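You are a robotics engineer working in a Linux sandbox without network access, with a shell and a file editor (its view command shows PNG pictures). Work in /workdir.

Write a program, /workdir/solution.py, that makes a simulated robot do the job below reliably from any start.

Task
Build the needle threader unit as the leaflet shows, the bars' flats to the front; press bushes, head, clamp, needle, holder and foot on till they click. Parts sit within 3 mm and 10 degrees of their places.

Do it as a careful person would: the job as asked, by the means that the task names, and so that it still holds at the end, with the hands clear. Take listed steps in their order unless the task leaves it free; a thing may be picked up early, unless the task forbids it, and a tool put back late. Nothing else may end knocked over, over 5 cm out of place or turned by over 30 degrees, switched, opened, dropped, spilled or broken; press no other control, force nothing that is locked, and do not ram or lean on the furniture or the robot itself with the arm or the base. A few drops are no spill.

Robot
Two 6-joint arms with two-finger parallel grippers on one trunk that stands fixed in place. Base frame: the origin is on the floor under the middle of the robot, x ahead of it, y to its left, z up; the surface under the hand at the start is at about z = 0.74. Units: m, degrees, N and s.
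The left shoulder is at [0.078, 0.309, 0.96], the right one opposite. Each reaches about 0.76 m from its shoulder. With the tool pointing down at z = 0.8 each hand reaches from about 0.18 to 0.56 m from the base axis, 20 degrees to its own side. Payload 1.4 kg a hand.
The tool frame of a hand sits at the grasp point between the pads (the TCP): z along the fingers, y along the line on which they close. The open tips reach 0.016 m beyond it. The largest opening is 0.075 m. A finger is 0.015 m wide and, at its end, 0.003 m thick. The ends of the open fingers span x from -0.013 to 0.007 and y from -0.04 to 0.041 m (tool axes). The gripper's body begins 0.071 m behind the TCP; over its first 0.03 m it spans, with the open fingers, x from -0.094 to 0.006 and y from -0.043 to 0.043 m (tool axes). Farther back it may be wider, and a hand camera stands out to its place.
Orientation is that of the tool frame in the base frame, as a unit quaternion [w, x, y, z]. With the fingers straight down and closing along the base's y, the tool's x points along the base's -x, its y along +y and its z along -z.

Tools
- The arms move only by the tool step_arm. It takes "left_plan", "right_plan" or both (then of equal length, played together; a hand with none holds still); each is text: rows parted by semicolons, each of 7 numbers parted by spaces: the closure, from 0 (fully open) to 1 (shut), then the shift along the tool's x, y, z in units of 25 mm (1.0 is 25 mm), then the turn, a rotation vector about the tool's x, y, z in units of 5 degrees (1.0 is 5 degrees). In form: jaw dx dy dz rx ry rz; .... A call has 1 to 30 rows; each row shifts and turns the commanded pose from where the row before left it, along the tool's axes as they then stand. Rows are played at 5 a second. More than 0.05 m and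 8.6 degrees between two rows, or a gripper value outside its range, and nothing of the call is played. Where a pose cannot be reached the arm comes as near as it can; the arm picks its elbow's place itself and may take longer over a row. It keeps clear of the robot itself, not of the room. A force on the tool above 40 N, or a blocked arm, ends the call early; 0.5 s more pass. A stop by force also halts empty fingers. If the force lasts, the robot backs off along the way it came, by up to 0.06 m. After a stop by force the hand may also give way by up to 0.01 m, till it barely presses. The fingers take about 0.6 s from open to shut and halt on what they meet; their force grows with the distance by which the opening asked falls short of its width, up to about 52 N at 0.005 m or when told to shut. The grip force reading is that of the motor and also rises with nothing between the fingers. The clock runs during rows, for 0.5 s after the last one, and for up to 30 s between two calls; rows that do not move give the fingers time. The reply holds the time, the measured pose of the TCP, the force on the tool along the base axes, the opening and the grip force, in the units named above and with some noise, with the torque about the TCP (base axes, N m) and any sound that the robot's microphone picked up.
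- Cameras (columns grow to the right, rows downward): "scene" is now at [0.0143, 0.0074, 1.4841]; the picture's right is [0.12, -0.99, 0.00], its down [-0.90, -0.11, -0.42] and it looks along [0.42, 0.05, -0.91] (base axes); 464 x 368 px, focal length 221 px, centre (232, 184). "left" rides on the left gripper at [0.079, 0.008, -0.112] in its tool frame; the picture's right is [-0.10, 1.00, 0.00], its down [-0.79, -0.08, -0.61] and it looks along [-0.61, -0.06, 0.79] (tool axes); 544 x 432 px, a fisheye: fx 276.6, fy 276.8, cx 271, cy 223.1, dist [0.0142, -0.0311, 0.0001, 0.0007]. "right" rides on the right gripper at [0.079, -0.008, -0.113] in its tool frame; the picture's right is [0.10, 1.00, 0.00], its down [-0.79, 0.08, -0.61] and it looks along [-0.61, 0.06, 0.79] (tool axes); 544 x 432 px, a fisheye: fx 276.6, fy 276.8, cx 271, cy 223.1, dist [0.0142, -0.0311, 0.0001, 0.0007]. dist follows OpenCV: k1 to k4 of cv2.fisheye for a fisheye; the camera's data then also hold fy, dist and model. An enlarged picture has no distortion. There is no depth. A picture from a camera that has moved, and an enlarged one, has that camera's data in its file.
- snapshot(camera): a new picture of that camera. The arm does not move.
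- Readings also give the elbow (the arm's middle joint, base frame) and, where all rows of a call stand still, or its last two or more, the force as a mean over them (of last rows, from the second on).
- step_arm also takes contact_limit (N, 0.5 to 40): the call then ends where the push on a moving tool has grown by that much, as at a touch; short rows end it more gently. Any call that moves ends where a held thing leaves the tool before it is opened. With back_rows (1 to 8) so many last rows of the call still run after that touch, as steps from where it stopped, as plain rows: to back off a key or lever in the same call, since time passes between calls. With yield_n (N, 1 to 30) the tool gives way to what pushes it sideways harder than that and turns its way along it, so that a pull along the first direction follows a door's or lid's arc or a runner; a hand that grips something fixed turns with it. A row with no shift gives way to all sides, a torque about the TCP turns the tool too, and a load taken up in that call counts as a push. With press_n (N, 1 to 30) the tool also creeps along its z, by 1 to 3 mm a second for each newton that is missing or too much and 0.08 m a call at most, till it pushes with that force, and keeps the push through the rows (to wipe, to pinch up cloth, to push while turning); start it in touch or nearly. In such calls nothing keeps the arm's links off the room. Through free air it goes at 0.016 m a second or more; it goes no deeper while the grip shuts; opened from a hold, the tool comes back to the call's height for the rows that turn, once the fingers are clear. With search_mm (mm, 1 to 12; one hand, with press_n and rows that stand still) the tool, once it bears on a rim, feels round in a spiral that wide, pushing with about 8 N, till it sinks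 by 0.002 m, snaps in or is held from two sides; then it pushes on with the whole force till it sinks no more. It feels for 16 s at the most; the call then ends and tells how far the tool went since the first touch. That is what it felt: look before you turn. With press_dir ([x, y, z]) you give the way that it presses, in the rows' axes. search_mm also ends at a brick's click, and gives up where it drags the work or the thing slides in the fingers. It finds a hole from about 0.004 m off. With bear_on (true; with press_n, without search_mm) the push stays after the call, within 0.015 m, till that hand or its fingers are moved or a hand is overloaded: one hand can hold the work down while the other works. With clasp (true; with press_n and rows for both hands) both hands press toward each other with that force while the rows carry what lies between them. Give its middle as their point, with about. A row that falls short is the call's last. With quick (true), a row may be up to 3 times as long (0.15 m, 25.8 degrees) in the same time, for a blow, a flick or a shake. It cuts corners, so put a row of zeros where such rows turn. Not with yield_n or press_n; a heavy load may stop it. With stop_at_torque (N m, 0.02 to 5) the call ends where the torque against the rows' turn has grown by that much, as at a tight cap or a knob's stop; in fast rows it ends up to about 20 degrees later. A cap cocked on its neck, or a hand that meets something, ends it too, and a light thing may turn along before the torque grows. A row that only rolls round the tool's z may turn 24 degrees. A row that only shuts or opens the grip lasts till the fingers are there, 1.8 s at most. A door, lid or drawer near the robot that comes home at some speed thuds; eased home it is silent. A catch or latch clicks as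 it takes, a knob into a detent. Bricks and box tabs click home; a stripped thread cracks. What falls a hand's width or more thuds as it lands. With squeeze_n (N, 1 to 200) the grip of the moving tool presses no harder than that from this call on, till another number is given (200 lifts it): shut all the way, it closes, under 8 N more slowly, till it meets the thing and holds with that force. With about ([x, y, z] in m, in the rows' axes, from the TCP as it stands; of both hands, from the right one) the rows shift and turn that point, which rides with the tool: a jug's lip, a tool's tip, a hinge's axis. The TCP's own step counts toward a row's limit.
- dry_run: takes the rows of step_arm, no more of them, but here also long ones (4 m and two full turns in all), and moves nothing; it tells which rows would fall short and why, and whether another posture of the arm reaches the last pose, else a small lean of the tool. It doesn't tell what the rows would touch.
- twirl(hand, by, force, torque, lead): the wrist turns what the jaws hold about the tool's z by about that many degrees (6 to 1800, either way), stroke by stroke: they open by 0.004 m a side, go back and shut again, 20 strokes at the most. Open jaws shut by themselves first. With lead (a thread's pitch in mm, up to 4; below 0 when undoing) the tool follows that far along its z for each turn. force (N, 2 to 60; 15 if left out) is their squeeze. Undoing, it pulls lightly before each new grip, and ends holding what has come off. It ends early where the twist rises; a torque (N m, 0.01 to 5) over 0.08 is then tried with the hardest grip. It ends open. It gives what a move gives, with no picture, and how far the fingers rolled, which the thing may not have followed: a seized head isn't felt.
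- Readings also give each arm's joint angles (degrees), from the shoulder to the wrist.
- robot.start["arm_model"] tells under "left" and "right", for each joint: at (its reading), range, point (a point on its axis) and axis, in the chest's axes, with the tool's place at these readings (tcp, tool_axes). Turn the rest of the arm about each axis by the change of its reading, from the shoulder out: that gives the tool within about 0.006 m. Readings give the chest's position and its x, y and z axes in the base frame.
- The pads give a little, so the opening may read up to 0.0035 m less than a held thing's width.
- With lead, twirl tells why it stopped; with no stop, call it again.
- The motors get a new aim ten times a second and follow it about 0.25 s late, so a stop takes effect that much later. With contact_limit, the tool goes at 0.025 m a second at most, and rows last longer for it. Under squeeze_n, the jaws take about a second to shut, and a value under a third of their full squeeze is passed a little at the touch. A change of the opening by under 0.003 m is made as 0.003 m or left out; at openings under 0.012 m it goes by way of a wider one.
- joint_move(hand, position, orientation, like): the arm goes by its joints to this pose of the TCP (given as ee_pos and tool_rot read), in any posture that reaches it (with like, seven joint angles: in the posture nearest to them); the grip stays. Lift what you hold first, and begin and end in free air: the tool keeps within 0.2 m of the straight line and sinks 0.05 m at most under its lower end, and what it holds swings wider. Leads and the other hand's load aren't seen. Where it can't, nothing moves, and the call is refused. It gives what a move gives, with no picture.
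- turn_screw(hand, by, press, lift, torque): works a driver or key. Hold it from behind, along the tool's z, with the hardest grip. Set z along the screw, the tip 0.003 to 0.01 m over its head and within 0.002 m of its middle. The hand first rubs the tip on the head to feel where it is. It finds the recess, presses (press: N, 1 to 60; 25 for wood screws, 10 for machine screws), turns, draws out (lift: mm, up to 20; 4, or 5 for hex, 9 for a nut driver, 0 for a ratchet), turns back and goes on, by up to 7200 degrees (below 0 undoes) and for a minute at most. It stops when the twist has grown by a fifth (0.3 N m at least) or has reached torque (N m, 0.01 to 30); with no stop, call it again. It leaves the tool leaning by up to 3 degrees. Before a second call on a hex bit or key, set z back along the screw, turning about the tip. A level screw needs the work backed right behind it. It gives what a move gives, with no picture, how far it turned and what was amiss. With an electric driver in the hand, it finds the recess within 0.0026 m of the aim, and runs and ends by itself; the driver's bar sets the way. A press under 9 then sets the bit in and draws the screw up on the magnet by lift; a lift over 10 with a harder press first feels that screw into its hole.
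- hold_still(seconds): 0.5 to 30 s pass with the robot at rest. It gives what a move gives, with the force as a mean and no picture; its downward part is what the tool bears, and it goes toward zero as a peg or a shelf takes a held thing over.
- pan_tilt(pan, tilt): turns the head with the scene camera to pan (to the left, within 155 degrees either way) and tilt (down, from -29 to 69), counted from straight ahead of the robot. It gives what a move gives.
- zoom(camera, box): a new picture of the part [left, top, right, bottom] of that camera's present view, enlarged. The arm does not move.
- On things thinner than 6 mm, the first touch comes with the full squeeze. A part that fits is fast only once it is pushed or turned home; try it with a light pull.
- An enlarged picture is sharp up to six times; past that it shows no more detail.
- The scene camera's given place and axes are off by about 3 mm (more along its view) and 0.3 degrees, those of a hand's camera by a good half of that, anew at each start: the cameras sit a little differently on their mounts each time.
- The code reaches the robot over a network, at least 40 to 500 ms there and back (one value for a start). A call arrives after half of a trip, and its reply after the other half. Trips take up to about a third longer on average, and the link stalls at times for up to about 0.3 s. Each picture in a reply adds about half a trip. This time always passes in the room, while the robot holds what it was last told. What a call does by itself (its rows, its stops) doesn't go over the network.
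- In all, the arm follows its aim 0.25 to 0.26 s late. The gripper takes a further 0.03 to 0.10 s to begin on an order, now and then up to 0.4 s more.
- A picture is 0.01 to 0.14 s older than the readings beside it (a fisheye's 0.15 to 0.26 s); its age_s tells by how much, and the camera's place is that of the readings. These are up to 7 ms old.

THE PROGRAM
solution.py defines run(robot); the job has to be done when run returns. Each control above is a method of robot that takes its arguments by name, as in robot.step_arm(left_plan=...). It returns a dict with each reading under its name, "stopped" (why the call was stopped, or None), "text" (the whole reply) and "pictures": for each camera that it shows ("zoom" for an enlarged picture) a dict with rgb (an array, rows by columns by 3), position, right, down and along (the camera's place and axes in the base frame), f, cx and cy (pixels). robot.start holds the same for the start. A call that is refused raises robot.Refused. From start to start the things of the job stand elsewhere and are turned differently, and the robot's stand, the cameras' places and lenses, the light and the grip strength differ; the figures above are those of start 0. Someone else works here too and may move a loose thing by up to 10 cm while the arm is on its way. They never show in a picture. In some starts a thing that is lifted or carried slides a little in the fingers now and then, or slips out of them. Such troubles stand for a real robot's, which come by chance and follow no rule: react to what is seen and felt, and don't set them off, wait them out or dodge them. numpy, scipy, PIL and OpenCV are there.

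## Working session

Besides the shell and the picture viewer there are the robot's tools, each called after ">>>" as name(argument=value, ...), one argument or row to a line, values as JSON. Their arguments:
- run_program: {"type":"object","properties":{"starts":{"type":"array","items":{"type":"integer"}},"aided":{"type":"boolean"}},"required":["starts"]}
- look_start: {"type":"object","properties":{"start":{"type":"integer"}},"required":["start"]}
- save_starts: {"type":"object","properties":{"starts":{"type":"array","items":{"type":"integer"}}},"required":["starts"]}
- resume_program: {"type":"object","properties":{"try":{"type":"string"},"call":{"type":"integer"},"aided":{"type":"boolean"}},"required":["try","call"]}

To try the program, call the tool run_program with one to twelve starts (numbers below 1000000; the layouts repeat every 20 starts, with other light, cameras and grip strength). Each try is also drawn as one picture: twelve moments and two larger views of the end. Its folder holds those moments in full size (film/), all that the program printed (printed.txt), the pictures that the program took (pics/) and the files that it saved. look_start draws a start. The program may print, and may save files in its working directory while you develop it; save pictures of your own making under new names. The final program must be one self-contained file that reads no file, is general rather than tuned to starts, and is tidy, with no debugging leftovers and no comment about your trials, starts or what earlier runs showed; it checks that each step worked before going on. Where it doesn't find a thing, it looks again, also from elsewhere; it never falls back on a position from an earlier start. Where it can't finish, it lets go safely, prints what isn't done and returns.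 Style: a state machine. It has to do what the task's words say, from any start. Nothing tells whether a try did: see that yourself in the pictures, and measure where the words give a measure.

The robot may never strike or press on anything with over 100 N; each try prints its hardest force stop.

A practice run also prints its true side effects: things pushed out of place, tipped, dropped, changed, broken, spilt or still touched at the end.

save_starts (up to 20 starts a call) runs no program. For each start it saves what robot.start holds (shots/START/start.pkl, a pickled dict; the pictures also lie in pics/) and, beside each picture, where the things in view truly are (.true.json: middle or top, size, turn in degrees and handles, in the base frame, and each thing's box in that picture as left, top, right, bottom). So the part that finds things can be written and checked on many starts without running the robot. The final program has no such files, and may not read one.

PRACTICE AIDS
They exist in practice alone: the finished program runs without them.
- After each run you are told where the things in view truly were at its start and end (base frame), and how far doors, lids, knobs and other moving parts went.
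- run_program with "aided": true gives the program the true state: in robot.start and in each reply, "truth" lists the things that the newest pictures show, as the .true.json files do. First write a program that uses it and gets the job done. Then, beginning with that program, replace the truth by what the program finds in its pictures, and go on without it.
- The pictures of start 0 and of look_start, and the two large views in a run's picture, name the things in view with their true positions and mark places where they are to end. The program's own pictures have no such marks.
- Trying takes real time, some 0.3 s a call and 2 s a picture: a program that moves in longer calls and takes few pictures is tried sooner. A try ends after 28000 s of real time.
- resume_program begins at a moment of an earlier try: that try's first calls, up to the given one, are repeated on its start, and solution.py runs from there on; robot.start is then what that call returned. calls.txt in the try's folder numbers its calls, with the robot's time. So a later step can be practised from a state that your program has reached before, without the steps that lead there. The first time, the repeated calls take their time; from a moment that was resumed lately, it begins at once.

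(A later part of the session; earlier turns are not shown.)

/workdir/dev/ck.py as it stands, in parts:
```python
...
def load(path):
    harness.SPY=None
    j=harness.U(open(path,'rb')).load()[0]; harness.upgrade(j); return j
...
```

```bash
cd /workdir; ls runs | tail -20; for d in runs/028*; do echo == $d; grep -c . $d/log.txt; grep -E 'MOVED|TROUBLE|Error|thud' $d/log.txt | cut -c1-170 | head -8; tail -2 $d/log.txt | cut -c1-150; done
```

```text
021_start25
022_start0
022_start24
023_start0
024_start0
025_start0
026_start0
027_start0
028_start100
028_start101
028_start102
028_start103
028_start104
028_start105
028_start107
028_start109
028_start110
028_start111
029_start105
030_start105
== runs/028_start100
143
   8    6.5       MOVED presser bar [ 5.9 -2.9  1.9] yaw 0/0 tilt 0/0 [ 421. -195.  835.]
   8    6.5       MOVED needle bar [ 6.  -2.9  1.9] yaw 0/0 tilt 0/0 [ 421. -130.  818.]
   8    6.5       MOVED shaft [ 5.8 -2.9  2.3] yaw 0/0 tilt 0/0 [420. 140. 812.]
   8    6.5       MOVED presser spring [ 5.4 -2.7  2.1] yaw 0/0 tilt 0/0 [ 350. -195.  778.]
   8    6.5       MOVED return spring [ 6.3 -2.9  2.1] yaw 0/0 tilt 0/0 [420. 205. 772.]
   8    6.5       MOVED oil ring [ 5.5 -2.7  1.6] yaw 0/0 tilt 0/0 [ 350. -130.  764.]
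   8    6.5       MOVED lever [ 6.2 -2.5  2.2] yaw 0/0 tilt 0/0 [350. 155. 766.]
   8    6.5       MOVED presser collar [ 5.2 -2.7  2.1] yaw 0/0 tilt 0/0 [ 350. -260.  765.]
TypeError: 'NoneType' object is not subscriptable

== runs/028_start101
1403
  40   58.1       MOVED rear bush [-65.   10.6  -2. ] yaw 117/0 tilt 0/0 [406. 386. 761.]
  54   75.5       MOVED front bush [ 3.2  1.4 -2.1] yaw 117/-0 tilt 0/0 [406. 386. 761.]
 528  898.6       MOVED stop collar [ 2.6 -1.3 -2.8] yaw -73/-79 tilt 6/3 [392. 121. 884.]
 544  926.6       MOVED lever [ 2.5  1.4 -2.3] yaw -2/3 tilt 8/0 [392. 136. 875.]
 840 1366.1       MOVED head [ 2.4  0.9 -2.4] yaw 1/0 tilt 0/1 [397. 118. 893.]
 864 1395.8 BACK_OFF foot gap 14.9 off [-0.15  0.12  0.53] tilt [0.94 0.04] yaw 0.1
 864 1395.8 FINISH foot 
== runs/028_start102
383
   8    6.1       MOVED needle bar [-2.9 -1.8 -1. ] yaw 0/-0 tilt 0/0 [521. -80. 818.]
   8    6.1       MOVED shaft [-4.6 -1.8 -0.5] yaw 0/-0 tilt 0/0 [520. 190. 812.]
   8    6.1       MOVED presser spring [-3.2 -2.  -0.7] yaw 0/-0 tilt 0/0 [ 450. -145.  778.]
   8    6.1       MOVED oil ring [-3.4 -2.  -1.2] yaw 0/-0 tilt 0/0 [450. -80. 764.]
   8    6.1       MOVED lever [-4.2 -1.8 -0.6] yaw 0/-0 tilt 0/0 [450. 205. 766.]
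   8    6.1       MOVED presser collar [-3.  -2.  -0.7] yaw 0/-0 tilt 0/0 [ 450. -210.  765.]
   8    6.1       MOVED stop collar [-4.4 -2.  -0.7] yaw 0/-0 tilt 0/0 [450. 280. 765.]
   8    6.1       MOVED head [-4.7 -2.5 -0.7] yaw 0/-0 tilt 0/0 [394. 186. 767.]
TypeError: 'NoneType' object is not subscriptable

== runs/028_start103
299
   8    7.1       MOVED presser bar [ 1.2  2.4 -2.6] yaw 0/-0 tilt 0/0 [ 421. -245.  835.]
   8    7.1       MOVED needle bar [ 0.9  2.4 -2.6] yaw 0/-0 tilt 0/0 [ 421. -180.  818.]
   8    7.1       MOVED return spring [-1.1  2.4 -2.4] yaw 0/-0 tilt 0/0 [420. 155. 772.]
   8    7.1       MOVED oil ring [ 0.4  2.1 -2.9] yaw 0/-0 tilt 0/0 [ 350. -180.  764.]
   8    7.1       MOVED foot [ 1.5  1.8 -2.8] yaw 0/-0 tilt 0/0 [ 285. -310.  765.]
  40   61.8       MOVED rear bush [-0.3  2.6 -2.9] yaw 60/0 tilt 0/0 [418.  56. 761.]
  40   61.8       MOVED front bush [-1.2  2.7 -2.9] yaw 9/0 tilt 0/0 [458. 168. 761.]
 211  299.3 BACK_OFF rear bush gap 14.9 off [1.87 1.51 9.35] tilt [0.77 0.69] yaw 91.1
 211  299.3 FINISH rear bush 
== runs/028_start104
1321
   8    6.2       MOVED presser bar [-3.   2.1  2.7] yaw 0/-0 tilt 0/0 [571. -95. 835.]
   8    6.2       MOVED needle bar [-3.1  2.1  2.7] yaw 0/-0 tilt 0/0 [571. -30. 818.]
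   8    6.2       MOVED shaft [-4.6  2.1  3.1] yaw 0/-0 tilt 0/0 [570. 240. 812.]
   8    6.2       MOVED presser spring [-3.5  1.9  2.9] yaw 0/-0 tilt 0/0 [500. -95. 778.]
   8    6.2       MOVED oil ring [-3.6  1.9  2.4] yaw 0/-0 tilt 0/0 [500. -30. 764.]
   8    6.2       MOVED lever [-4.3  2.1  3. ] yaw 0/-0 tilt 0/0 [500. 255. 766.]
   8    6.2       MOVED presser collar [-3.3  1.9  2.9] yaw 0/-0 tilt 0/0 [ 500. -160.  765.]
   8    6.2       MOVED stop collar [-4.5  1.9  2.9] yaw 0/-0 tilt 0/0 [500. 330. 765.]
 875 1361.8 PLAN needle 
 875 1361.8 FINISH needle 
== runs/028_start105
317
   8    8.8       MOVED presser bar [-3.1  0.9  4.5] yaw 0/0 tilt 0/0 [ 471. -195.  835.]
   8    8.8       MOVED needle bar [-3.   0.9  4.5] yaw 0/0 tilt 0/0 [ 471. -130.  818.]
   8    8.8       MOVED shaft [-3.5  0.9  5. ] yaw 0/0 tilt 0/0 [470. 140. 812.]
   8    8.8       MOVED presser spring [-3.5  1.   4.8] yaw 0/0 tilt 0/0 [ 400. -195.  778.]
   8    8.8       MOVED return spring [-3.1  0.9  4.8] yaw 0/0 tilt 0/0 [470. 205. 772.]
   8    8.8       MOVED oil ring [-3.5  1.   4.3] yaw 0/0 tilt 0/0 [ 400. -130.  764.]
   8    8.8       MOVED lever [-3.1  1.2  4.9] yaw 0/0 tilt 0/0 [400. 155. 766.]
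   8    8.8       MOVED presser collar [-3.6  1.   4.8] yaw 0/0 tilt 0/0 [ 400. -260.  765.]
 212  332.4 BACK_OFF rear bush gap 14.5 off [-0.09  0.88  0.48] tilt [-0.17 -0.55] yaw 45.1
 212  332.4 FINISH rear bush 
== runs/028_start107
382
   8    7.3       MOVED presser bar [-0.3 -6.4  1. ] yaw 0/-0 tilt 0/0 [ 521. -195.  835.]
   8    7.3       MOVED needle bar [-0.4 -6.4  1. ] yaw 0/-0 tilt 0/0 [ 521. -130.  818.]
   8    7.3       MOVED shaft [-1.5 -6.4  1.5] yaw 0/-0 tilt 0/0 [520. 140. 812.]
   8    7.3       MOVED presser spring [-0.8 -6.5  1.3] yaw 0/-0 tilt 0/0 [ 450. -195.  778.]
   8    7.3       MOVED return spring [-1.2 -6.4  1.3] yaw 0/-0 tilt 0/0 [520. 205. 772.]
   8    7.3       MOVED oil ring [-0.9 -6.5  0.8] yaw 0/-0 tilt 0/0 [ 450. -130.  764.]
   8    7.3       MOVED lever [-1.2 -6.2  1.4] yaw 0/-0 tilt 0/0 [450. 155. 766.]
   8    7.3       MOVED presser collar [-0.8 -6.5  1.3] yaw 0/-0 tilt 0/0 [ 450. -260.  765.]
 258  367.7 RECOVER rear bush 
 259  368.8 FINISH rear bush 
== runs/028_start109
263
   8    8.7       MOVED presser bar [3.  0.8 2.5] yaw 0/0 tilt 0/0 [ 421. -245.  835.]
   8    8.7       MOVED needle bar [3.2 0.8 2.5] yaw 0/0 tilt 0/0 [ 421. -180.  818.]
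   8    8.7       MOVED shaft [3.3 0.8 2.9] yaw 0/0 tilt 0/0 [420.  90. 812.]
   8    8.7       MOVED presser spring [2.5 1.1 2.7] yaw 0/0 tilt 0/0 [ 350. -245.  778.]
   8    8.7       MOVED return spring [3.9 0.8 2.7] yaw 0/0 tilt 0/0 [420. 155. 772.]
   8    8.7       MOVED oil ring [2.8 1.1 2.2] yaw 0/0 tilt 0/0 [ 350. -180.  764.]
   8    8.7       MOVED lever [3.7 1.3 2.8] yaw 0/0 tilt 0/0 [350. 105. 766.]
   8    8.7       MOVED presser collar [2.3 1.1 2.7] yaw 0/0 tilt 0/0 [ 350. -310.  765.]
 170  268.4 BACK_OFF rear bush gap 14.7 off [-0.84  0.54  0.11] tilt [0.1  0.38] yaw -29.8
 170  268.4 FINISH rear bush 
== runs/028_start110
1623
   8    7.6       MOVED presser bar [1.2 0.1 4.3] yaw 0/0 tilt 0/0 [521. -95. 835.]
   8    7.6       MOVED needle bar [1.4 0.1 4.3] yaw 0/0 tilt 0/0 [521. -30. 818.]
   8    7.6       MOVED shaft [1.  0.2 4.7] yaw 0/0 tilt 0/0 [520. 240. 812.]
   8    7.6       MOVED presser spring [0.7 0.3 4.5] yaw 0/0 tilt 0/0 [450. -95. 778.]
   8    7.6       MOVED return spring [1.5 0.1 4.5] yaw 0/0 tilt 0/0 [520. 305. 772.]
   8    7.6       MOVED oil ring [0.9 0.3 4. ] yaw 0/0 tilt 0/0 [450. -30. 764.]
   8    7.6       MOVED lever [1.4 0.5 4.6] yaw 0/0 tilt 0/0 [450. 255. 766.]
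   8    7.6       MOVED presser collar [0.6 0.3 4.5] yaw 0/0 tilt 0/0 [ 450. -160.  765.]
1025 1728.2 BACK_OFF foot gap 15.0 off [-0.23 -0.34 -0.34] tilt [ 0.91 -0.88] yaw 0.9
1025 1728.2 FINISH foot 
== runs/028_start111
272
   8    8.6       MOVED presser bar [1.3 0.9 4.3] yaw 0/0 tilt 0/0 [421. -45. 835.]
   8    8.6       MOVED needle bar [1.5 0.9 4.3] yaw 0/0 tilt 0/0 [421.  20. 818.]
   8    8.6       MOVED shaft [1.3 0.9 4.8] yaw 0/0 tilt 0/0 [420. 290. 812.]
   8    8.6       MOVED presser spring [0.8 1.1 4.6] yaw 0/0 tilt 0/0 [350. -45. 778.]
   8    8.6       MOVED return spring [1.9 0.9 4.6] yaw 0/0 tilt 0/0 [420. 355. 772.]
   8    8.6       MOVED oil ring [1.  1.1 4.1] yaw 0/0 tilt 0/0 [350.  20. 764.]
   8    8.6       MOVED lever [1.7 1.4 4.7] yaw 0/0 tilt 0/0 [350. 305. 766.]
   8    8.6       MOVED presser collar [0.6 1.1 4.6] yaw 0/0 tilt 0/0 [ 350. -110.  765.]
 181  284.8 BACK_OFF rear bush gap 14.6 off [-0.53  0.04  0.68] tilt [-0.47  0.46] yaw 44.7
 181  284.8 FINISH rear bush 
```

```bash
cd /workdir; cat dev/ld.py dev/sl.py dev/ov.py dev/presses.py dev/ck.py dev/ed.py; cat /tmp/t2.py; ls shots shots/0 shots/0/pics
```

```text
import glob,pickle,json,time,sys
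from PIL import Image, ImageDraw
SRC=''.join(open(f).read() for f in sorted(glob.glob('/workdir/src/s[0-9]*.py')))
open('/tmp/sol_cat.py','w').write(SRC)
exec(compile(SRC,'/tmp/sol_cat.py','exec'))
np.set_printoptions(precision=2,suppress=True,linewidth=200)
def overlay(view,bodies,obst=None,scale=1,dot=0,col=None,gain=1):
    im=cv2.resize(np.clip(view.rgb*float(gain),0,255).astype(np.uint8),None,fx=scale,fy=scale,interpolation=cv2.INTER_CUBIC)
    s=view.samples(bodies,bodies if obst is None else obst)
    if len(s['owner']):
        u=view.project(s['points'])
        pl,st=view.edges_across(*view.linearise(s['points'],s['along'],[],[])[:2],4)
        hit=(st*(np.abs(pl)<1.25)).sum(1)>0.3
        for p,h in zip(u*scale-0.5,hit):
            c=col or ((0,255,0) if h else (255,0,0))
            if dot: cv2.circle(im,(int(p[0]*16),int(p[1]*16)),int(dot*16),c,-1,cv2.LINE_AA,4)
            else: im[int(round(p[1])),int(round(p[0]))]=c
    return im
def tile(ims,cols,path,labels=None):
    H=max(i.shape[0] for i in ims);W=max(i.shape[1] for i in ims)
    M=np.zeros((H*((len(ims)+cols-1)//cols),W*cols,3),np.uint8)
    for k,i in enumerate(ims):
        y,x=(k//cols)*H,(k%cols)*W; M[y:y+i.shape[0],x:x+i.shape[1]]=i
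        cv2.putText(M,str(labels[k] if labels else k),(x+3,y+14),0,0.5,(255,0,255),1,cv2.LINE_AA)
    Image.fromarray(M).save(path)
def kit_bodies(place,shapes=None):
    S=shapes or make_shapes(); kit=Body('kit',pose(place))
    return kit,[Body(n,pose(HOMES.get(n,(0,0,0))),kit,s) for n,s in S.items() if n in HOMES or n in('mat','frame','stands')]
def group_views(g,sel=None):
    C=camera_pose(g['pics'][0][1]); tool=Body('h',C@pose((0,0,130))); cam=Body('c',pose((0,0,-130)),tool); tool.cov=spread(6,3.5)
    return tool,cam,[View(c,cam,inverse(C)@camera_pose(c)) for n,c in g['pics']]
def tri(obs):
    A=0;b=0
    for v,u in obs:
        d=v.rays(np.array([u],float))[0]; M=np.eye(3)-np.outer(d,d); A=A+M; b=b+M@v.world()[:3,3]
    X=np.linalg.solve(A,b); return X,max(np.linalg.norm(v.project(X)-u) for v,u in obs)
def tool_pose(st,side):
    q=st[side+'_tool_rot']; return pose(np.array(st[side+'_ee_pos'])*1000,Rotation.from_quat([*q[1:],q[0]]).as_matrix())
#!/usr/bin/env python3
# short log: sl.py run [from call] [to call] [pattern to drop]
import sys,re,glob
f=glob.glob(f'/workdir/runs/{sys.argv[1]}*/log.txt')[0]; a=int(sys.argv[2]) if len(sys.argv)>2 else 0; b=int(sys.argv[3]) if len(sys.argv)>3 else 9999
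drop=sys.argv[4] if len(sys.argv)>4 else None; n=0
for l in open(f):
    m=re.match(r' *(\d+) +[\d.]+ ',l)
    if m: n=int(m.group(1))
    if a<=n<=b and not (drop and re.search(drop,l)):
        l=re.sub(r'sig \[[^]]*\] ','',l); l=re.sub(r'\S+ joints allow[^|]*\| ','',l); l=re.sub(r' +',' ',l.replace(', ',' ').replace('[ ','[')); print(l.strip()[:210])
#!/usr/bin/env python3
# ov.py run cols n1 n2 ...   (r prefix: raw picture)
import sys,glob,cv2,numpy as np
d=glob.glob(f'/workdir/runs/{sys.argv[1]}*')[0]; cols=int(sys.argv[2]); ims=[]
for n in sys.argv[3:]:
    f=sorted(glob.glob(d+'/ov/*.jpg'),key=lambda p:abs(int(p[-8:-4])-int(n)))[0]
    im=cv2.imread(f)[::-1,::-1].copy(); cv2.putText(im,f[-8:-4],(3,16),0,0.55,(255,0,255),2); ims.append(im)
H=max(i.shape[0] for i in ims);W=max(i.shape[1] for i in ims)
M=np.zeros((H*((len(ims)+cols-1)//cols),W*cols,3),np.uint8)
for k,i in enumerate(ims): M[(k//cols)*H:(k//cols)*H+i.shape[0],(k%cols)*W:(k%cols)*W+i.shape[1]]=i
cv2.imwrite('/tmp/a.png',M)
#!/usr/bin/env python3
import sys,re,glob
for f in sorted(glob.glob(f'/workdir/runs/{sys.argv[1]}*/log.txt')):
    print(f.split('/')[3]); cur=None; ap=''; cnt={}
    for l in open(f):
        m=re.match(r' *(\d+) +[\d.]+ +(.*)',l)
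        if not m: continue
        n,t=m.groups()
        if t.startswith('APPROACH'): ap=re.sub(r' at .*','',t[9:])
        if t.startswith('PRESS'):
            cnt[ap]=cnt.get(ap,0)+1; cur=f' {n} {ap} z0 '+re.search(r'off \[ *\S+ +\S+ +([-\d.]+)',t).group(1)+':'
        elif cur and t.startswith('push'):
            cur+=' %s@%.0f'%(t.split()[2],float(re.search(r'([-\d.]+) *\]$',t).group(1)))
        elif '!!' in t:
            s=' <'+('BLOCK' if 'blocked' in t else t.split('heard:')[-1].strip()[:30])+'>'
            if cur: cur+=s
            else: print('    ',n,s)
        elif cur and t[0].isupper():
            if cnt[ap]<=int(sys.argv[2]) or '<snap' in cur: print(cur)
            cur=None
import sys; sys.path.insert(0,'/workdir/dev')
import ld, harness
from ld import *
def load(path):
    harness.SPY=None
    j=harness.U(open(path,'rb')).load()[0]; harness.upgrade(j); return j
def worst(sp,h,T,op,held=None):
    pieces=[('f',f.shape,T@pose((0,s*op/2,0))) for f,s in zip(h.fingers,(1,-1))]+[('palm',h.tool.shape,T)]+([('held',held.shape,T@held.local)] if held else [])
    return min((round(float(bd.shape.gap(s,bk@pl,40))-(5 if n=='palm' else 0),1),n,bd.name) for n,s,pl in pieces for bd,bk in zip(sp.bodies,sp.frames))
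def sub(f,a,b):
    f=f if '/' in f else __import__('glob').glob(f'/workdir/src/{f}*.py')[0]
    s=open(f).read(); assert s.count(a)==1,(f,s.count(a),a); open(f,'w').write(s.replace(a,b))
import sys; sys.path.insert(0,'/workdir/dev')
from ld import *
class R: pass
for no in map(int,sys.argv[1:]):
    r=R(); r.start=pickle.load(open(f'shots/{no}/start.pkl','rb'))
    th=json.load(open(f'shots/{no}/pics/000_scene.true.json'))['things']
    b=Bench(r); H=[Hand(r,'left'),Hand(r,'right')]
    sh=[t for t in th if t['name']=='threader shaft'][0]
    b.board.local=pose(np.r_[np.array(sh['centre'][:2])*1000-[70,135],753])
    bs=[t for t in th if t['name']=='bronze bush']
    for p,t in zip(b.parts,bs):
        p.parent=None; p.local=pose(np.r_[np.array(t['centre'][:2])*1000,t['foot_top_z'][0]*1000+.2]); p.known=True
    print('\nlayout',no,b.board.local[:3,3],[p.local[:3,3] for p in b.parts[:2]])
    for p in b.parts:
        t0=time.time(); pl=plan_transfer(b,H,p)
        if pl is None: print(' ',p.name,'NONE',end=';')
        else:
            a,c=pl; f=lambda T:(round(np.degrees(np.arctan2(-T[0,1],T[1,1]))),round(np.degrees(np.arccos(-T[2,2]))))
            print(' ',''.join(w[:2] for w in p.name.split()),a.hand.name[0],f'{f(a.tool)[0]}>{f(c.tool)[0]}/{f(a.tool)[1]}',f'{a.stand_off},{c.stand_off} c{a.cost+c.cost:.0f} {time.time()-t0:.0f}s',end=';')
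        p.parent=b.frame; p.local=p.seat; p.done=True
shots:
0
1
10
11
12
13
14
15
16
17
18
19
2
3
4
5
6
7
8
9

shots/0:
pics
start.pkl

shots/0/pics:
000_left.json
000_left.png
000_left.true.json
000_right.json
000_right.png
000_right.true.json
000_scene.json
000_scene.png
000_scene.true.json
```

```bash
cd /workdir; python3 dev/sl.py 028_start101 30 62 'nudge|MOVED (pres|need|shaf|ret|oil|lev|stop|head|clam|hold|foot)' | cut -c1-170; echo; python3 dev/sl.py 028_start103 36 120 'nudge|MOVED (pres|need|shaf|ret|oil|lev|stop|head|clam|hold|foot)|true|alt' | cut -c1-170
```

```text
36 47.0 PLAN rear bush
36 47.0 APPROACH rear bush left (15 20) (-30 20) at [471. 375. 755.]
40 58.1 fit W all 0.50/995 left [3.4 -0.6 1.2 0.1 0.4 0.1]
40 58.1 MOVED rear bush [-65. 10.6 -2. ] yaw 117/0 tilt 0/0 [406. 386. 761.]
41 58.1 fit Z all 0.18/253 part 0.00/137 left [0.2 0.4 0.2 -0.0 0.1 -0.1] rear bush [0.4 0.6 0.0 0.1 0.2 0.3]
41 58.1 true rear bush [-65.4 10. -2.1] yaw 117/0 tilt 0/0
# real 59
41 58.1 SEARCH rear bush
# real 67
50 64.8 PLAN rear bush
50 64.8 APPROACH rear bush left (29 12) (-30 12) at [493. 277. 755.]
54 75.5 fit W all 0.53/1069 left [-0.4 0.2 1.3 0.2 -0.2 -0.1]
54 75.5 true rear bush [2.7 0.3 -2.1] yaw 174/-1 tilt 0/0
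54 75.5 MOVED front bush [3.2 1.4 -2.1] yaw 117/-0 tilt 0/0 [406. 386. 761.]
55 75.5 fit Z all 0.60/1151 part 0.68/155 left [-0.2 -0.2 0.4 -0.1 0.2 0.0] rear bush [0.1 -0.0 0.1 -0.3 0.3 1.7]
55 75.5 true rear bush [2.5 0.3 -2.1] yaw 174/1 tilt 0/0
55 75.5 GRASP rear bush
56 78.7 slide 20 miss [1.19 -1.03 1.85 0.04 -0.33 0. ] F [1.4 0.4 0.2] gap 30.0
58 81.0 settle [1.3 -1. 1.8 0. -0.3 0. ] 2 -> [0.3 0.8 -0. 0.2 -0. -0.3]
59 83.6 slide 14 miss [0.12 -0.97 -0.65 0.11 -0.04 -0.34] F [-0.8 0.9 1. ] gap 30.0
61 86.0 settle [0.1 -0.9 -0.6 0.1 -0. -0.3] 2 -> [-0. -0.2 -0.4 0.2 -0. -0.7]
62 86.0 fit Z all 0.54/1131 part 0.69/170 left [-0.5 0.8 -0.2 0.0 -0.1 -0.0] rear bush [-0.0 0.0 -0.0 0.1 0.4 -0.5]
62 86.0 true rear bush [2.5 0.3 -2.1] yaw 174/1 tilt 0/0

40 61.8 fit W all 0.57/2487 right [-7.9 -1.9 1.5 1.0 -0.5 0.3]
40 61.8 MOVED rear bush [-0.3 2.6 -2.9] yaw 60/0 tilt 0/0 [418. 56. 761.]
40 61.8 MOVED front bush [-1.2 2.7 -2.9] yaw 9/0 tilt 0/0 [458. 168. 761.]
41 61.8 fit Z all 0.83/706 part 0.78/160 right [-0.1 0.0 0.5 0.1 0.1 0.0] rear bush [0.3 0.4 -0.5 0.6 0.3 6.9]
41 61.8 GRASP rear bush
42 65.3 slide 23 miss [2.28 2.59 2.01 0.64 -0.73 0.08] F [0. -0.2 0.8] gap 30.0
43 66.5 settle [2.5 2.8 2. 0.6 -0.7 0.1] 1 -> [-0.2 -0.6 -1.8 -0. -0.1 -0. ]
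44 69.3 slide 16 miss [-1.82 0.02 -1.67 -0.24 0.05 0.33] F [-1.7 -0.7 0.3] gap 30.0
45 70.6 settle [-1.8 -0. -1.7 -0.2 0.1 0.3] 1 -> [-0. 0.1 -0.3 0.1 -0.1 0.7]
46 70.6 fit Z all 0.70/649 part 0.74/183 right [-1.3 -0.3 0.1 -0.0 -0.1 0.1] rear bush [0.0 -0.0 0.4 0.1 0.0 0.1]
47 72.2 settle [0.2 0.4 0.8 0. -0.1 0.7] 1 -> [-0.7 0.4 -0.2 -0.2 -0.3 1.2]
49 74.4 fit Z all 0.68/638 part 0.73/161 right [0.3 -0.1 0.2 -0.1 0.1 -0.0] rear bush [0.2 0.1 0.2 0.2 0.1 0.1]
49 74.4 LIFT rear bush gap 14.9 off [51.08 113.33 -86.73] tilt [0.1 -0.15] yaw 7.6 hold [1.02 -0.99 0.52 -0.27 -0.23 1. ]
50 77.5 slide 23 miss [-3.59 -0.17 0.42 -0.23 0.38 0.2 ] F [0.7 0.7 -0.8] gap 14.9
# real 72
50 77.5 CARRY rear bush gap 14.9 off [54.83 113.62 -64.15] tilt [-0.29 -0.38] yaw 7.4
53 87.9 fit W all 0.60/2064 part 0.41/101 right [-0.3 -1.9 -0.6 0.2 0.4 0.1] rear bush [-0.1 -0.0 -0.1 0.2 -0.1 -0.1]
54 87.9 fit Z all 0.54/1409 part 0.71/202 right [0.2 0.2 0.7 0.0 -0.2 -0.0] rear bush [-0.1 0.0 -0.0 0.1 0.3 0.0]
# real 86
54 87.9 ALIGN rear bush gap 14.9 off [-1.31 -0.21 22.36] tilt [-0.02 0.51] yaw 89.8 hold [0.96 -0.97 0.5 -0.18 0.04 1.05]
55 90.9 slide 8 miss [0.64 -0.43 0.67 -0.13 -0.26 -0.03] F [1. 1.6 -0.3] gap 14.9
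58 94.5 settle [0.6 -0.6 -0.3 -0.1 -0.3 -0. ] 3 -> [-0.3 0.2 -0.3 -0.2 -0.3 -3. ]
59 94.5 fit Z all 0.52/1359 part 0.71/199 right [-0.0 0.7 0.3 0.1 -0.1 -0.1] rear bush [-0.1 0.0 0.0 0.1 0.1 0.3]
59 94.5 settle [0.2 0.2 -0.1 -0.3 -0.1 -3.4] 0 -> [0.2 0.2 -0.1 -0.3 -0.1 -3.4]
59 94.5 ENGAGE rear bush gap 14.9 off [0.72 0.56 13.42] tilt [0.06 -0.27] yaw 93.4
60 96.4 push depth 7.6 xy [-0.6 -1. ] tilt [0.8 0.3] F [-1.2 -0.5 1. ]
61 97.8 push depth 7.3 xy [-0.8 -1. ] tilt [0.9 0.3] F [-1.8 -3.1 3. ]
62 99.2 push depth 2.9 xy [-0.4 -0.7] tilt [1.2 0.5] F [-0.4 -0.3 1.2]
62 99.2 INSERT rear bush gap 14.9 off [-0.43 -0.66 2.89] tilt [1.18 0.55] yaw 93.3
63 101.8 slide 4 miss [-0.07 0.4 -2.97 0.25 0.2 -0.36] F [2.4 1.1 0.8] gap 14.9
# real 104
63 101.8 PRESS rear bush gap 14.9 off [0.16 -0.51 1.97] tilt [-0.2 0.25] yaw 90.4
64 103.0 push depth 1.7 xy [-0.1 0.3] tilt [-0.1 0.2] F [1.45 0.96 4.02]
65 104.2 push depth 0.9 xy [-0.3 0.5] tilt [-0.1 0.3] F [-0.06 -0.15 7.08]
66 105.4 push depth 0.8 xy [-0.3 0.8] tilt [-0.1 0.2] F [1.06 0.64 12.43]
67 106.6 push depth 0.3 xy [-0.5 0.9] tilt [-0.1 0.2] F [1.96 1.4 20.33]
68 107.8 push depth -0.9 xy [-0.5 1.3] tilt [-0.2 0.2] F [0.66 -0.28 23.26]
69 109.1 push depth -1.8 xy [-1.2 0.3] tilt [0. 0.3] F [0.56 0.37 25.76]
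70 110.3 push depth -2.6 xy [-1.4 -0.8] tilt [0.1 0.4] F [0.34 -0.24 29.24]
71 111.9 push depth 0.7 xy [-0.6 -0.6] tilt [-0.1 0.1] F [-1.8 -0.1 0.5]
71 111.9 BACK_OFF rear bush gap 14.9 off [-0.6 -0.58 0.74] tilt [-0.06 0.13] yaw 90.5
72 114.9 slide 18 miss [-1.25 -1.16 0.97 -0.19 0.3 0.01] F [0.4 1.2 -1.2] gap 14.9
73 114.9 fit W all 0.61/2096 part 0.43/102 right [-0.2 -0.1 -0.1 -0.0 0.1 0.0] rear bush [-0.2 -0.0 -0.1 0.1 0.1 0.1]
74 114.9 fit Z all 0.55/1364 part 0.75/200 right [-0.0 -0.1 0.5 -0.0 -0.1 0.0] rear bush [-0.0 0.0 -0.0 0.2 0.0 0.1]
# real 132
74 114.9 ALIGN rear bush gap 14.9 off [1.32 1.03 17.79] tilt [-0.27 -0.12] yaw 90.4 hold [0.99 -0.95 0.5 -0.07 -0.21 1.06]
75 117.6 slide 3 miss [-1.22 0.5 0.2 0.01 0.01 0.18] F [-0.9 -1.2 0.1] gap 14.9
89 134.5 settle [-1.4 0.3 -0.8 0. 0. 0.2] 14 -> [1.4 0.3 -0.1 0.2 -0.3 -1.2]
90 134.5 fit Z all 0.53/1361 part 0.67/203 right [-0.5 -1.0 -0.0 0.0 -0.1 0.1] rear bush [-0.0 0.1 0.0 0.2 0.1 0.1]
95 140.9 settle [0.5 0.9 -0. 0.3 -0.1 -1.3] 5 -> [0.4 0.5 0.4 0.2 -0.2 0.3]
96 140.9 fit Z all 0.55/1362 part 0.70/203 right [0.4 1.0 -0.1 0.0 0.1 -0.1] rear bush [-0.0 0.1 -0.0 0.3 0.0 0.0]
100 146.4 settle [1.6 0.3 0.5 0.2 -0.3 0.2] 4 -> [-0.1 0. 0.3 0.1 -0.2 -1.8]
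101 146.4 fit Z all 0.54/1331 part 0.72/200 right [-0.2 -0.8 -0.1 0.0 -0.1 0.1] rear bush [-0.1 0.0 -0.0 0.1 0.1 0.1]
104 150.5 settle [-0.7 0.4 0.3 0.2 -0. -1.9] 3 -> [0.4 -0. 0.4 0.3 -0.1 0.5]
104 150.5 ENGAGE rear bush gap 14.9 off [0.59 0.84 12.91] tilt [0.14 0.3 ] yaw 89.5
105 151.9 push depth 8.2 xy [-0.2 -0.2] tilt [0.7 0.7] F [-1.9 -1.6 1.6]
106 153.3 push depth 8.2 xy [-0.3 -0.4] tilt [0.8 0.9] F [-2.3 -3.4 2.7]
107 154.7 push depth 8.0 xy [-0.3 0.1] tilt [0.7 0.8] F [-1.7 -2. 3.2]
108 157.9 wiggle 0.5 depth 8.0 -> 7.4 [-0.44 0.54 -0.6 ] F [-1.7 -2.4 2.2]
109 161.2 wiggle 1.2 depth 7.4 -> 1.9 [0.2 -0.2 -5.53] F [-1.1 -1.3 1.8]
109 161.2 INSERT rear bush gap 14.9 off [-0.78 0.07 1.92] tilt [1.14 1.67] yaw 89.6
110 163.4 slide 3 miss [-1.1 0.4 -3.04 0.18 0.06 0. ] F [1.4 2. 1.5] gap 14.9
# real 195
110 163.4 PRESS rear bush gap 14.9 off [1.13 -0.48 2.04] tilt [-0.06 0.18] yaw 90.0
111 164.6 push depth 1.5 xy [1.3 -0.8] tilt [0.1 0.4] F [0.17 -0.27 1.92]
112 165.8 push depth 1.0 xy [1.5 -0.9] tilt [0.1 0.2] F [-0.02 -0.5 6.12]
113 167.0 push depth 0.6 xy [1.4 -0.5] tilt [0.2 0.3] F [-0.61 -0.67 11.25]
114 168.2 push depth 0.2 xy [1.2 -0.4] tilt [0.1 0.2] F [0.95 1.05 16.75]
115 169.4 push depth -1.2 xy [1. 0.1] tilt [0. 0.3] F [-0.13 -0.76 22.17]
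116 170.6 push depth -2.1 xy [-0.6 -0.4] tilt [0.3 0.6] F [1.4 0.59 25.74]
117 171.8 push depth -2.7 xy [-0.9 -0.5] tilt [0.4 0.6] F [0.34 -0.22 29.25]
118 173.4 push depth 0.7 xy [-0.4 -0.2] tilt [0.2 0.4] F [-2.9 -2.8 -0.9]
118 173.4 BACK_OFF rear bush gap 14.9 off [-0.45 -0.22 0.73] tilt [0.21 0.45] yaw 90.3
119 176.6 slide 18 miss [-2.3 -1.06 0.52 0.01 -0.01 0.14] F [-0.2 -0.4 -0.9] gap 14.9
120 176.6 fit W all 0.61/2089 part 0.45/102 right [0.1 0.7 -0.1 -0.0 0.1 -0.0] rear bush [-0.1 -0.0 -0.1 0.2 0.0 0.0]
```

```bash
cd /workdir; python3 - <<'E'
import json
for no in range(20):
    th=json.load(open(f'shots/{no}/pics/000_scene.true.json'))['things']
    fr=[t for t in th if t['name']=='head frame'][0]
    print(no,[round(v*1000) for v in fr['centre'][:2]],fr['yaw'],[( [round((a-b)*1000) for a,b in zip(t['centre'][:2],fr['centre'][:2])],round(t['centre'][2]*1000),t.get('tilt'),[round(v*1000) for v in t['size']]) for t in th if t['name']=='bronze bush'], set(t['name'] for t in th)-{'threader shaft','threader lever','bronze bush','threader head','needle clamp','machine needle','foot holder','zigzag foot','head frame','presser bar','needle bar','presser spring','return spring','oil ring','presser collar','stop collar'})
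E
```

```text
0 [350, 5] -90.0 [([102, -93], 761, 0, [16, 16, 17]), ([103, 90], 761, 0, [16, 16, 17])] set()
1 [400, 105] -90.0 [([74, 271], 761, 0, [16, 16, 17]), ([96, 172], 761, 0, [16, 16, 17])] set()
2 [450, 55] -90.0 [([124, 229], 761, 0, [16, 16, 17]), ([-71, 212], 761, 0, [16, 16, 17])] set()
3 [350, -45] -90.0 [([68, 101], 761, 0, [16, 16, 17]), ([108, 213], 761, 0, [16, 16, 17])] set()
4 [500, 105] -90.0 [([50, 252], 761, 0, [16, 16, 17]), ([-97, -96], 761, 0, [16, 16, 17])] set()
5 [400, 5] -90.0 [([-169, 140], 761, 0, [16, 16, 17]), ([123, 89], 761, 0, [16, 16, 17])] set()
6 [400, 105] -90.0 [([-30, -129], 761, 0, [16, 16, 17]), ([134, 228], 747, 75, [16, 16, 17])] set()
7 [450, 5] -90.0 [([-144, 217], 761, 0, [16, 16, 17]), ([-161, 53], 761, 0, [16, 16, 17])] set()Traceback (most recent call last):
  File "<stdin>", line 4, in <module>
IndexError: list index out of range
```

```bash
cd /workdir; python3 - <<'E'
import json,glob
for no in range(20):
    th={}
    for f in glob.glob(f'shots/{no}/pics/*.true.json'):
        for t in json.load(open(f))['things']: th[(t['name'],tuple(t['centre']))]=t
    th=list(th.values())
    sh=[t for t in th if t['name']=='threader shaft'][0]; fr=[sh['centre'][0]-.07,sh['centre'][1]-.135]
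    print(no,[round(v*1000) for v in fr],[( [round((a-b)*1000) for a,b in zip(t['centre'][:2],fr)],round(t['centre'][2]*1000),t.get('tilt')) for t in th if t['name']=='bronze bush'])
print([t for t in th if t['name']=='bronze bush'])
E
cat runs/028_start101/printed.txt | tail -5; cat runs/028_start101/calls.txt | head -3; ls runs/028_start101; grep -h "thud\|left the" runs/02[48]*/log.txt | head
```

```text
0 [350, 5] [([102, -93], 761, 0), ([103, 90], 761, 0)]
1 [400, 105] [([74, 271], 761, 0), ([96, 172], 761, 0)]
2 [450, 55] [([124, 229], 761, 0), ([-71, 212], 761, 0)]
3 [350, -45] [([68, 101], 761, 0), ([108, 213], 761, 0)]
4 [500, 105] [([50, 252], 761, 0), ([-97, -96], 761, 0)]
5 [400, 5] [([-169, 140], 761, 0), ([123, 89], 761, 0)]
6 [400, 105] [([-30, -129], 761, 0), ([134, 228], 747, 75)]
7 [450, 5] [([-144, 217], 761, 0), ([-161, 53], 761, 0)]
8 [500, 5] [([-106, 74], 761, 0)]
9 [350, -45] [([-113, -211], 761, 0), ([-83, 54], 761, 0)]
10 [450, 105] [([-137, 72], 761, 0), ([-155, 228], 761, 0)]
11 [350, 155] [([36, 123], 761, 0), ([-119, -10], 761, 0)]
12 [450, 5] [([96, 227], 761, 0), ([-158, 4], 761, 0)]
13 [350, 105] [([157, 130], 748, 180), ([59, -102], 761, 0)]
14 [400, 155] [([-88, 194], 761, 0), ([-95, 232], 761, 0)]
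15 [350, 5] [([136, -76], 748, 0), ([17, -100], 761, 0)]
16 [400, -45] [([98, 64], 761, 0), ([-109, -57], 761, 0)]
17 [350, -45] [([49, 164], 761, 0), ([-140, 1], 761, 0)]
18 [500, 105] [([80, -86], 761, 0), ([-172, -39], 761, 0)]
19 [500, 155] [([117, 187], 761, 0), ([-153, 157], 761, 0)]
[{'name': 'bronze bush', 'centre': [0.617, 0.342, 0.761], 'size': [0.016, 0.016, 0.017], 'yaw': -171.0, 'tilt': 0, 'foot_top_z': [0.753, 0.77], 'box': [317, 276, 325, 286]}, {'name': 'bronze bush', 'centre': [0.347, 0.312, 0.761], 'size': [0.016, 0.016, 0.017], 'yaw': -14.0, 'tilt': 0, 'foot_top_z': [0.753, 0.77], 'box': [299, 141, 312, 156]}]
Not done: foot
1 1.5 s joint_move
2 3.4 s joint_move
3 4.6 s pan_tilt
calls.txt
cat.py
ck
film
film.png
log.txt
ov
pics
plays.pkl
printed.txt
raw.txt
solution.py
```

View /tmp/leaf.png

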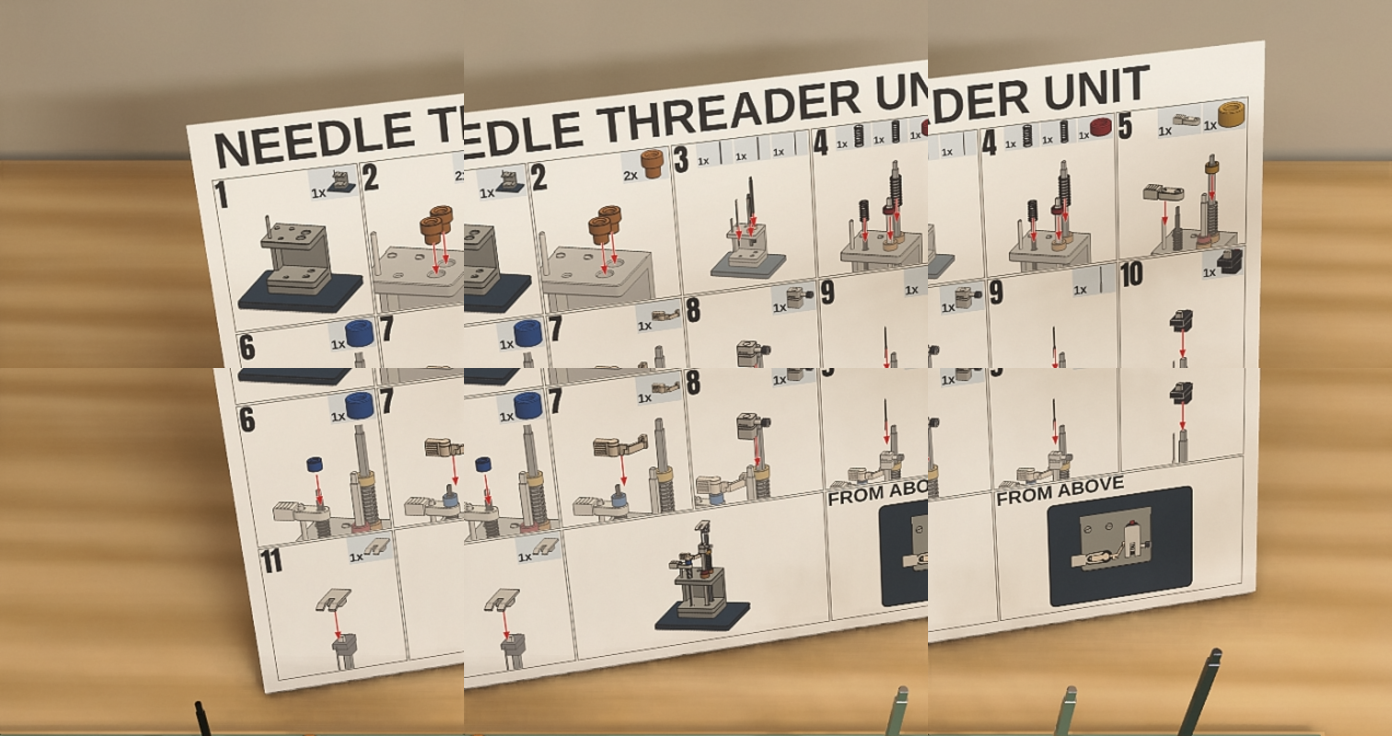

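```bash
cd /workdir; grep -c "out of reach" runs/02[4-9]*/raw.txt runs/030*/raw.txt; grep -B1 "out of reach" runs/028_start107/raw.txt | cut -c1-420 | head -12; grep -h -v '^[0-9]' runs/028*/raw.txt | sed 's/[-0-9.]\+/N/g' | sort | uniq -c | sort -rn | head -30 | cut -c1-300
```

```text
runs/024_start0/raw.txt:0
runs/025_start0/raw.txt:0
runs/026_start0/raw.txt:0
runs/027_start0/raw.txt:0
runs/028_start100/raw.txt:0
runs/028_start101/raw.txt:0
runs/028_start102/raw.txt:0
runs/028_start103/raw.txt:0
runs/028_start104/raw.txt:0
runs/028_start105/raw.txt:0
runs/028_start107/raw.txt:0
runs/028_start109/raw.txt:0
runs/028_start110/raw.txt:0
runs/028_start111/raw.txt:0
runs/029_start105/raw.txt:0
runs/030_start105/raw.txt:3
   2132    left joints allow a turn about the tool's z of: [N, N]
   1061    
    701    right joints allow a turn about the tool's z of: [N, N]
    248    left joints allow a turn about the tool's z of: [N, N] | stops so far: N
     18    left joints allow a turn about the tool's z of: [N, N] | heard: snap
     16    stops so far: N
      9    left joints allow a turn about the tool's z of: [N, N] | stops so far: N | stopped in row N (left hand): the arm was blocked (hand on something outside); the commanded pose is now the measured one
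      2    right joints allow a turn about the tool's z of: [N, N] | heard: snap
      2    left joints allow a turn about the tool's z of: [N, N] | heard: pop
      1    right joints allow a turn about the tool's z of: [N, N] | heard: pop
      1    left joints allow a turn about the tool's z of: [N, N] | heard: snap | stops so far: N
```

```bash
cd /workdir; cat /tmp/t4.py; python3 dev/sl.py 028_start107 205 262 'MOVED|true|alt' | cut -c1-190 | head -70
```

```text
import sys; sys.path.insert(0,'/workdir/dev')
from ld import *
import itertools
def plays(run):
    f=open(f'/workdir/runs/{run}/plays.pkl','rb');P=[]
    try:
        while 1:P.append(pickle.load(f))
    except EOFError:pass
    return P
if __name__=='__main__':
  for p in plays('024_start0'):
    if p['by'] in('slide','travel') and p['state'] in('grasp','approach','carry','align','release','lift'):
        ch=(p['q']-p['q0'])/DEG; lag=(p['aims'][-2]-p['q'])/DEG
        print(p['n'],p['side'],p['state'][:5],p['by'][:2],'q',(p['q']/DEG).round(0),' '.join(f'{l:5.1f}' if abs(c)>0.4 else '    .' for l,c in zip(lag,ch)))
205 295.2 push depth -7.3 xy [-6.2 -1.5] tilt [1. -0.4] F [1.98 -0.75 26.11]
206 296.4 push depth -8.6 xy [-6.3 -1.8] tilt [1.1 -0.5] F [2.89 -2.11 29.05]
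207 297.5 !! step_arm stopped in row 3 (left hand): the arm was blocked (hand on something outside); the commanded pose is now the measured one stops so far: 4 | stopped in row 3 (left hand)
207 297.5 TROUBLE stopped in row 3 (left hand): the arm was blocked (hand on something outside); the commanded pose is now the measured one
# real 392
207 297.5 RECOVER rear bush
209 301.6 slide 25 miss [2.66 -2.87 4.11 -0.61 -0.75 0.03] F [0.3 -0.1 -0.8] gap 14.6
# real 399
209 301.6 CARRY rear bush gap 14.6 off [-3.35 2.21 21.2 ] tilt [0.57 -0.67] yaw 14.8
211 303.4 fit W all 0.53/2543 part 0.43/88 left [0.3 0.6 -0.2 -0.0 0.1 0.0] rear bush [-0.1 0.0 -0.2 -0.1 0.2 -0.1]
212 303.4 fit Z all 0.59/1122 part 0.63/169 left [0.1 -0.6 0.3 -0.0 0.0 0.0] rear bush [-0.0 -0.1 -0.4 -0.3 0.2 -0.5]
# real 405
212 303.4 ALIGN rear bush gap 14.6 off [-1.5 -0.44 21.04] tilt [0.41 0.05] yaw 14.5 hold [0.45 -0.43 0. 0.08 0.14 -1.39]
213 306.4 slide 7 miss [1.62 0.98 6.38 -0.44 -0.78 0.31] F [2.3 -1.4 5.4] gap 14.6
214 308.0 nudge [0. -0.47 0. 0. 0. 1.5 ] [0.03 -0.81 0.86 -0.41 0.02 1.78]
215 309.2 nudge [0. -0. -0.33 0. 0. -0.07] [0.06 0.23 -0.49 0.38 0.04 -0.12]
216 310.5 nudge [0. -0. -0.28 0. 0. -0.33] [-0.1 0.1 -0.25 -0.1 -0.05 -0.27]
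217 311.7 nudge [0. -0.18 0. 0. 0. 0.61] [0.07 0. 0.5 0.02 0.06 0.43]
218 313.3 nudge [0. -0.21 -0.41 0. 0. -0.18] [-0.03 -0.38 -0.48 -0.05 -0.08 -0.41]
219 314.5 nudge [0. 0. 0.11 0. 0. 0.21] [0. -0.13 0.55 -0.16 0.06 0.4 ]
220 315.7 nudge [0. 0. 0. -0.21 0. 0. ] [-0.05 0.14 0.53 0.16 -0.09 -0.02]
221 317.0 nudge [0. 0. -0.88 0. 0. 0.21] [0.07 -0.01 -0.34 -0.09 0.13 0.03]
222 318.3 nudge [0. 0. -0.49 0. 0. 0. ] [-0.05 0.03 0.19 0.05 -0.03 0.14]
223 319.6 nudge [0. 0. -0.72 0. 0. 0.25] [-0.05 0.11 -1.22 0.09 -0.09 0.31]
224 320.8 nudge [0. 0. 0.29 0. 0. 0. ] [-0.04 0.04 0.83 0.07 -0.02 -0.03]
225 322.0 nudge [0. -0. -0.55 0. 0. 0.33] [0.07 -0.11 -0.11 -0.3 0.04 0.46]
226 323.2 nudge [0. -0. -0.14 0. 0. -0.59] [-0.1 0.25 -0.47 0.2 0.05 -0.28]
227 324.9 nudge [0. -0.11 0. 0. 0. 0.71] [0.06 -0.05 0.43 -0.05 -0.07 0.95]
227 324.9 settle [1.9 0.9 5.4 -0.4 -0.8 0.3] 14 -> [0.8 -1.8 2.8 -1.3 0. 3.5]
228 324.9 fit Z all 0.62/1079 part 0.71/174 left [0.2 0.2 0.4 0.0 -0.0 -0.0] rear bush [-0.1 0.0 -0.3 -0.2 0.2 -0.4]
229 326.9 nudge [0. -0.12 -0.31 0. 0. -1.07] [-0.01 -0.28 0.02 0.01 0.04 -1.48]
230 328.1 nudge [0. 0.14 -0.34 0. 0. 0.62] [-0.03 1.08 -0.69 0.06 -0.11 0.62]
231 329.3 nudge [0. -0.78 0.21 0. 0. -0.09] [0.05 -0.17 0.39 -0.16 0.2 0. ]
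232 330.9 nudge [0. -0.7 0. 0. 0. 0.12] [-0.14 -1.03 0.25 -0.18 -0.2 0.57]
232 330.9 settle [0.9 -2.1 2.8 -1.4 -0.1 3.5] 4 -> [-0.1 0.2 -1. -0.9 0.4 3.3]
233 330.9 fit Z all 0.59/1046 part 0.65/175 left [-0.3 0.7 -0.1 -0.0 -0.0 -0.1] rear bush [-0.1 -0.0 -0.3 -0.2 0.2 0.4]
234 332.6 nudge [0. 0.14 0. 0. 0. -0.44] [0.03 0.95 -0.21 0.12 -0.13 -0.47]
235 334.2 nudge [0. -0.58 0. 0. 0. -0.56] [-0.05 -1.14 0.31 -0.26 0.04 -0.96]
236 335.4 nudge [0. 0.28 0. 0. 0. 0.9 ] [0.02 1.02 -0.11 0.17 0.03 0.64]
237 337.1 nudge [0. -0.59 0. 0. 0. 0.23] [-0.01 -0.59 -0.12 0.24 -0.08 0.62]
238 338.3 nudge [0. 0. -0.15 0. 0. -0.6 ] [0.05 -0.23 -0.16 -0.41 0.01 -0.42]
239 339.5 nudge [0. 0. 0.45 0. 0. -0.54] [0.02 -0.01 0.96 0.04 0.18 -0.48]
240 340.7 nudge [0. 0.11 -0.5 0. 0. 0.38] [-0.08 0.32 -0.55 -0.01 -0.11 0.08]
241 342.3 nudge [0. -0.18 0. 0. 0. 0.6 ] [0. -0.26 0.12 0.08 -0.07 1.07]
242 343.5 nudge [0. 0. -0.16 0. 0. -0.71] [-0.04 0.11 -0.65 0.24 0.02 -0.65]
243 344.8 nudge [0. 0.1 0.16 0. 0. 0.3 ] [0.01 0.36 0.44 -0.38 -0.04 0.31]
244 346.0 nudge [0. -0.4 0.15 0. 0. -0.15] [0.08 0.02 0.27 0.17 0.19 -0.13]
245 347.6 nudge [0. -0.32 -0.28 0. 0. -0.07] [-0.17 -0.52 -0.83 0.05 -0.17 -0.59]
246 348.8 nudge [0. 0.13 0.44 0. 0. 1.36] [0.07 0.41 1.05 -0.07 -0.02 0.96]
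247 350.4 nudge [0. -0.23 -0.45 0. 0. -0.22] [0.02 0.01 -0.32 -0.16 0.18 -0.27]
247 350.4 settle [-0.5 -0.2 -1.5 -0.8 0.4 2.5] 14 -> [0.8 0. 3.1 -0.9 0. 2.3]
247 350.4 ENGAGE rear bush gap 14.6 off [-0.06 -0.56 10.27] tilt [-0.03 -0.91] yaw 12.7
248 351.9 push depth 7.6 xy [-0.7 -0.6] tilt [0.2 -1.2] F [-2.5 3.2 3. ]
249 353.3 push depth 7.7 xy [-0.5 -0.5] tilt [0.2 -1.2] F [0.6 0.6 6.6]
250 354.7 push depth 7.5 xy [-0.5 -0.4] tilt [0.3 -1.1] F [-0.5 1. 7.2]
251 357.9 wiggle 0.5 depth 7.5 -> 0.9 [0.12 -0.18 -6.54] F [-2. 3.9 4.2]
251 357.9 INSERT rear bush gap 14.6 off [-0.4 -0.42 0.9 ] tilt [0.43 -1.56] yaw 12.8
252 360.3 slide 2 miss [0.06 0.48 -2.69 -0.24 0.21 0.26] F [2.1 -0.2 3.8] gap 14.6
# real 476
252 360.3 PRESS rear bush gap 14.6 off [0.04 -0.37 1.69] tilt [-0.21 -0.24] yaw 14.7
253 361.5 push depth 0.7 xy [-0.7 -0.8] tilt [-0. -0.1] F [-0.01 0.66 5.92]
254 362.8 push depth 0.2 xy [-1.2 -1. ] tilt [0. -0.2] F [-0.39 0.97 10.99]
255 364.0 push depth -0.3 xy [-2.4 -1.3] tilt [0.3 -0.3] F [-0.25 0.75 16.17]
256 365.2 push depth -3.2 xy [-4.2 -0.7] tilt [0.7 -0.5] F [0.48 0.83 22.05]
257 366.4 push depth -7.5 xy [-5.7 -1. ] tilt [1.1 -0.8] F [2.3 -0.77 26.73]
258 367.7 !! step_arm stopped in row 3 (left hand): the arm was blocked (hand on something outside); the commanded pose is now the measured one stops so far: 5 | stopped in row 3 (left hand)
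258 367.7 TROUBLE stopped in row 3 (left hand): the arm was blocked (hand on something outside); the commanded pose is now the measured one
# real 490
258 367.7 RECOVER rear bush
259 368.8 FINISH rear bush
```

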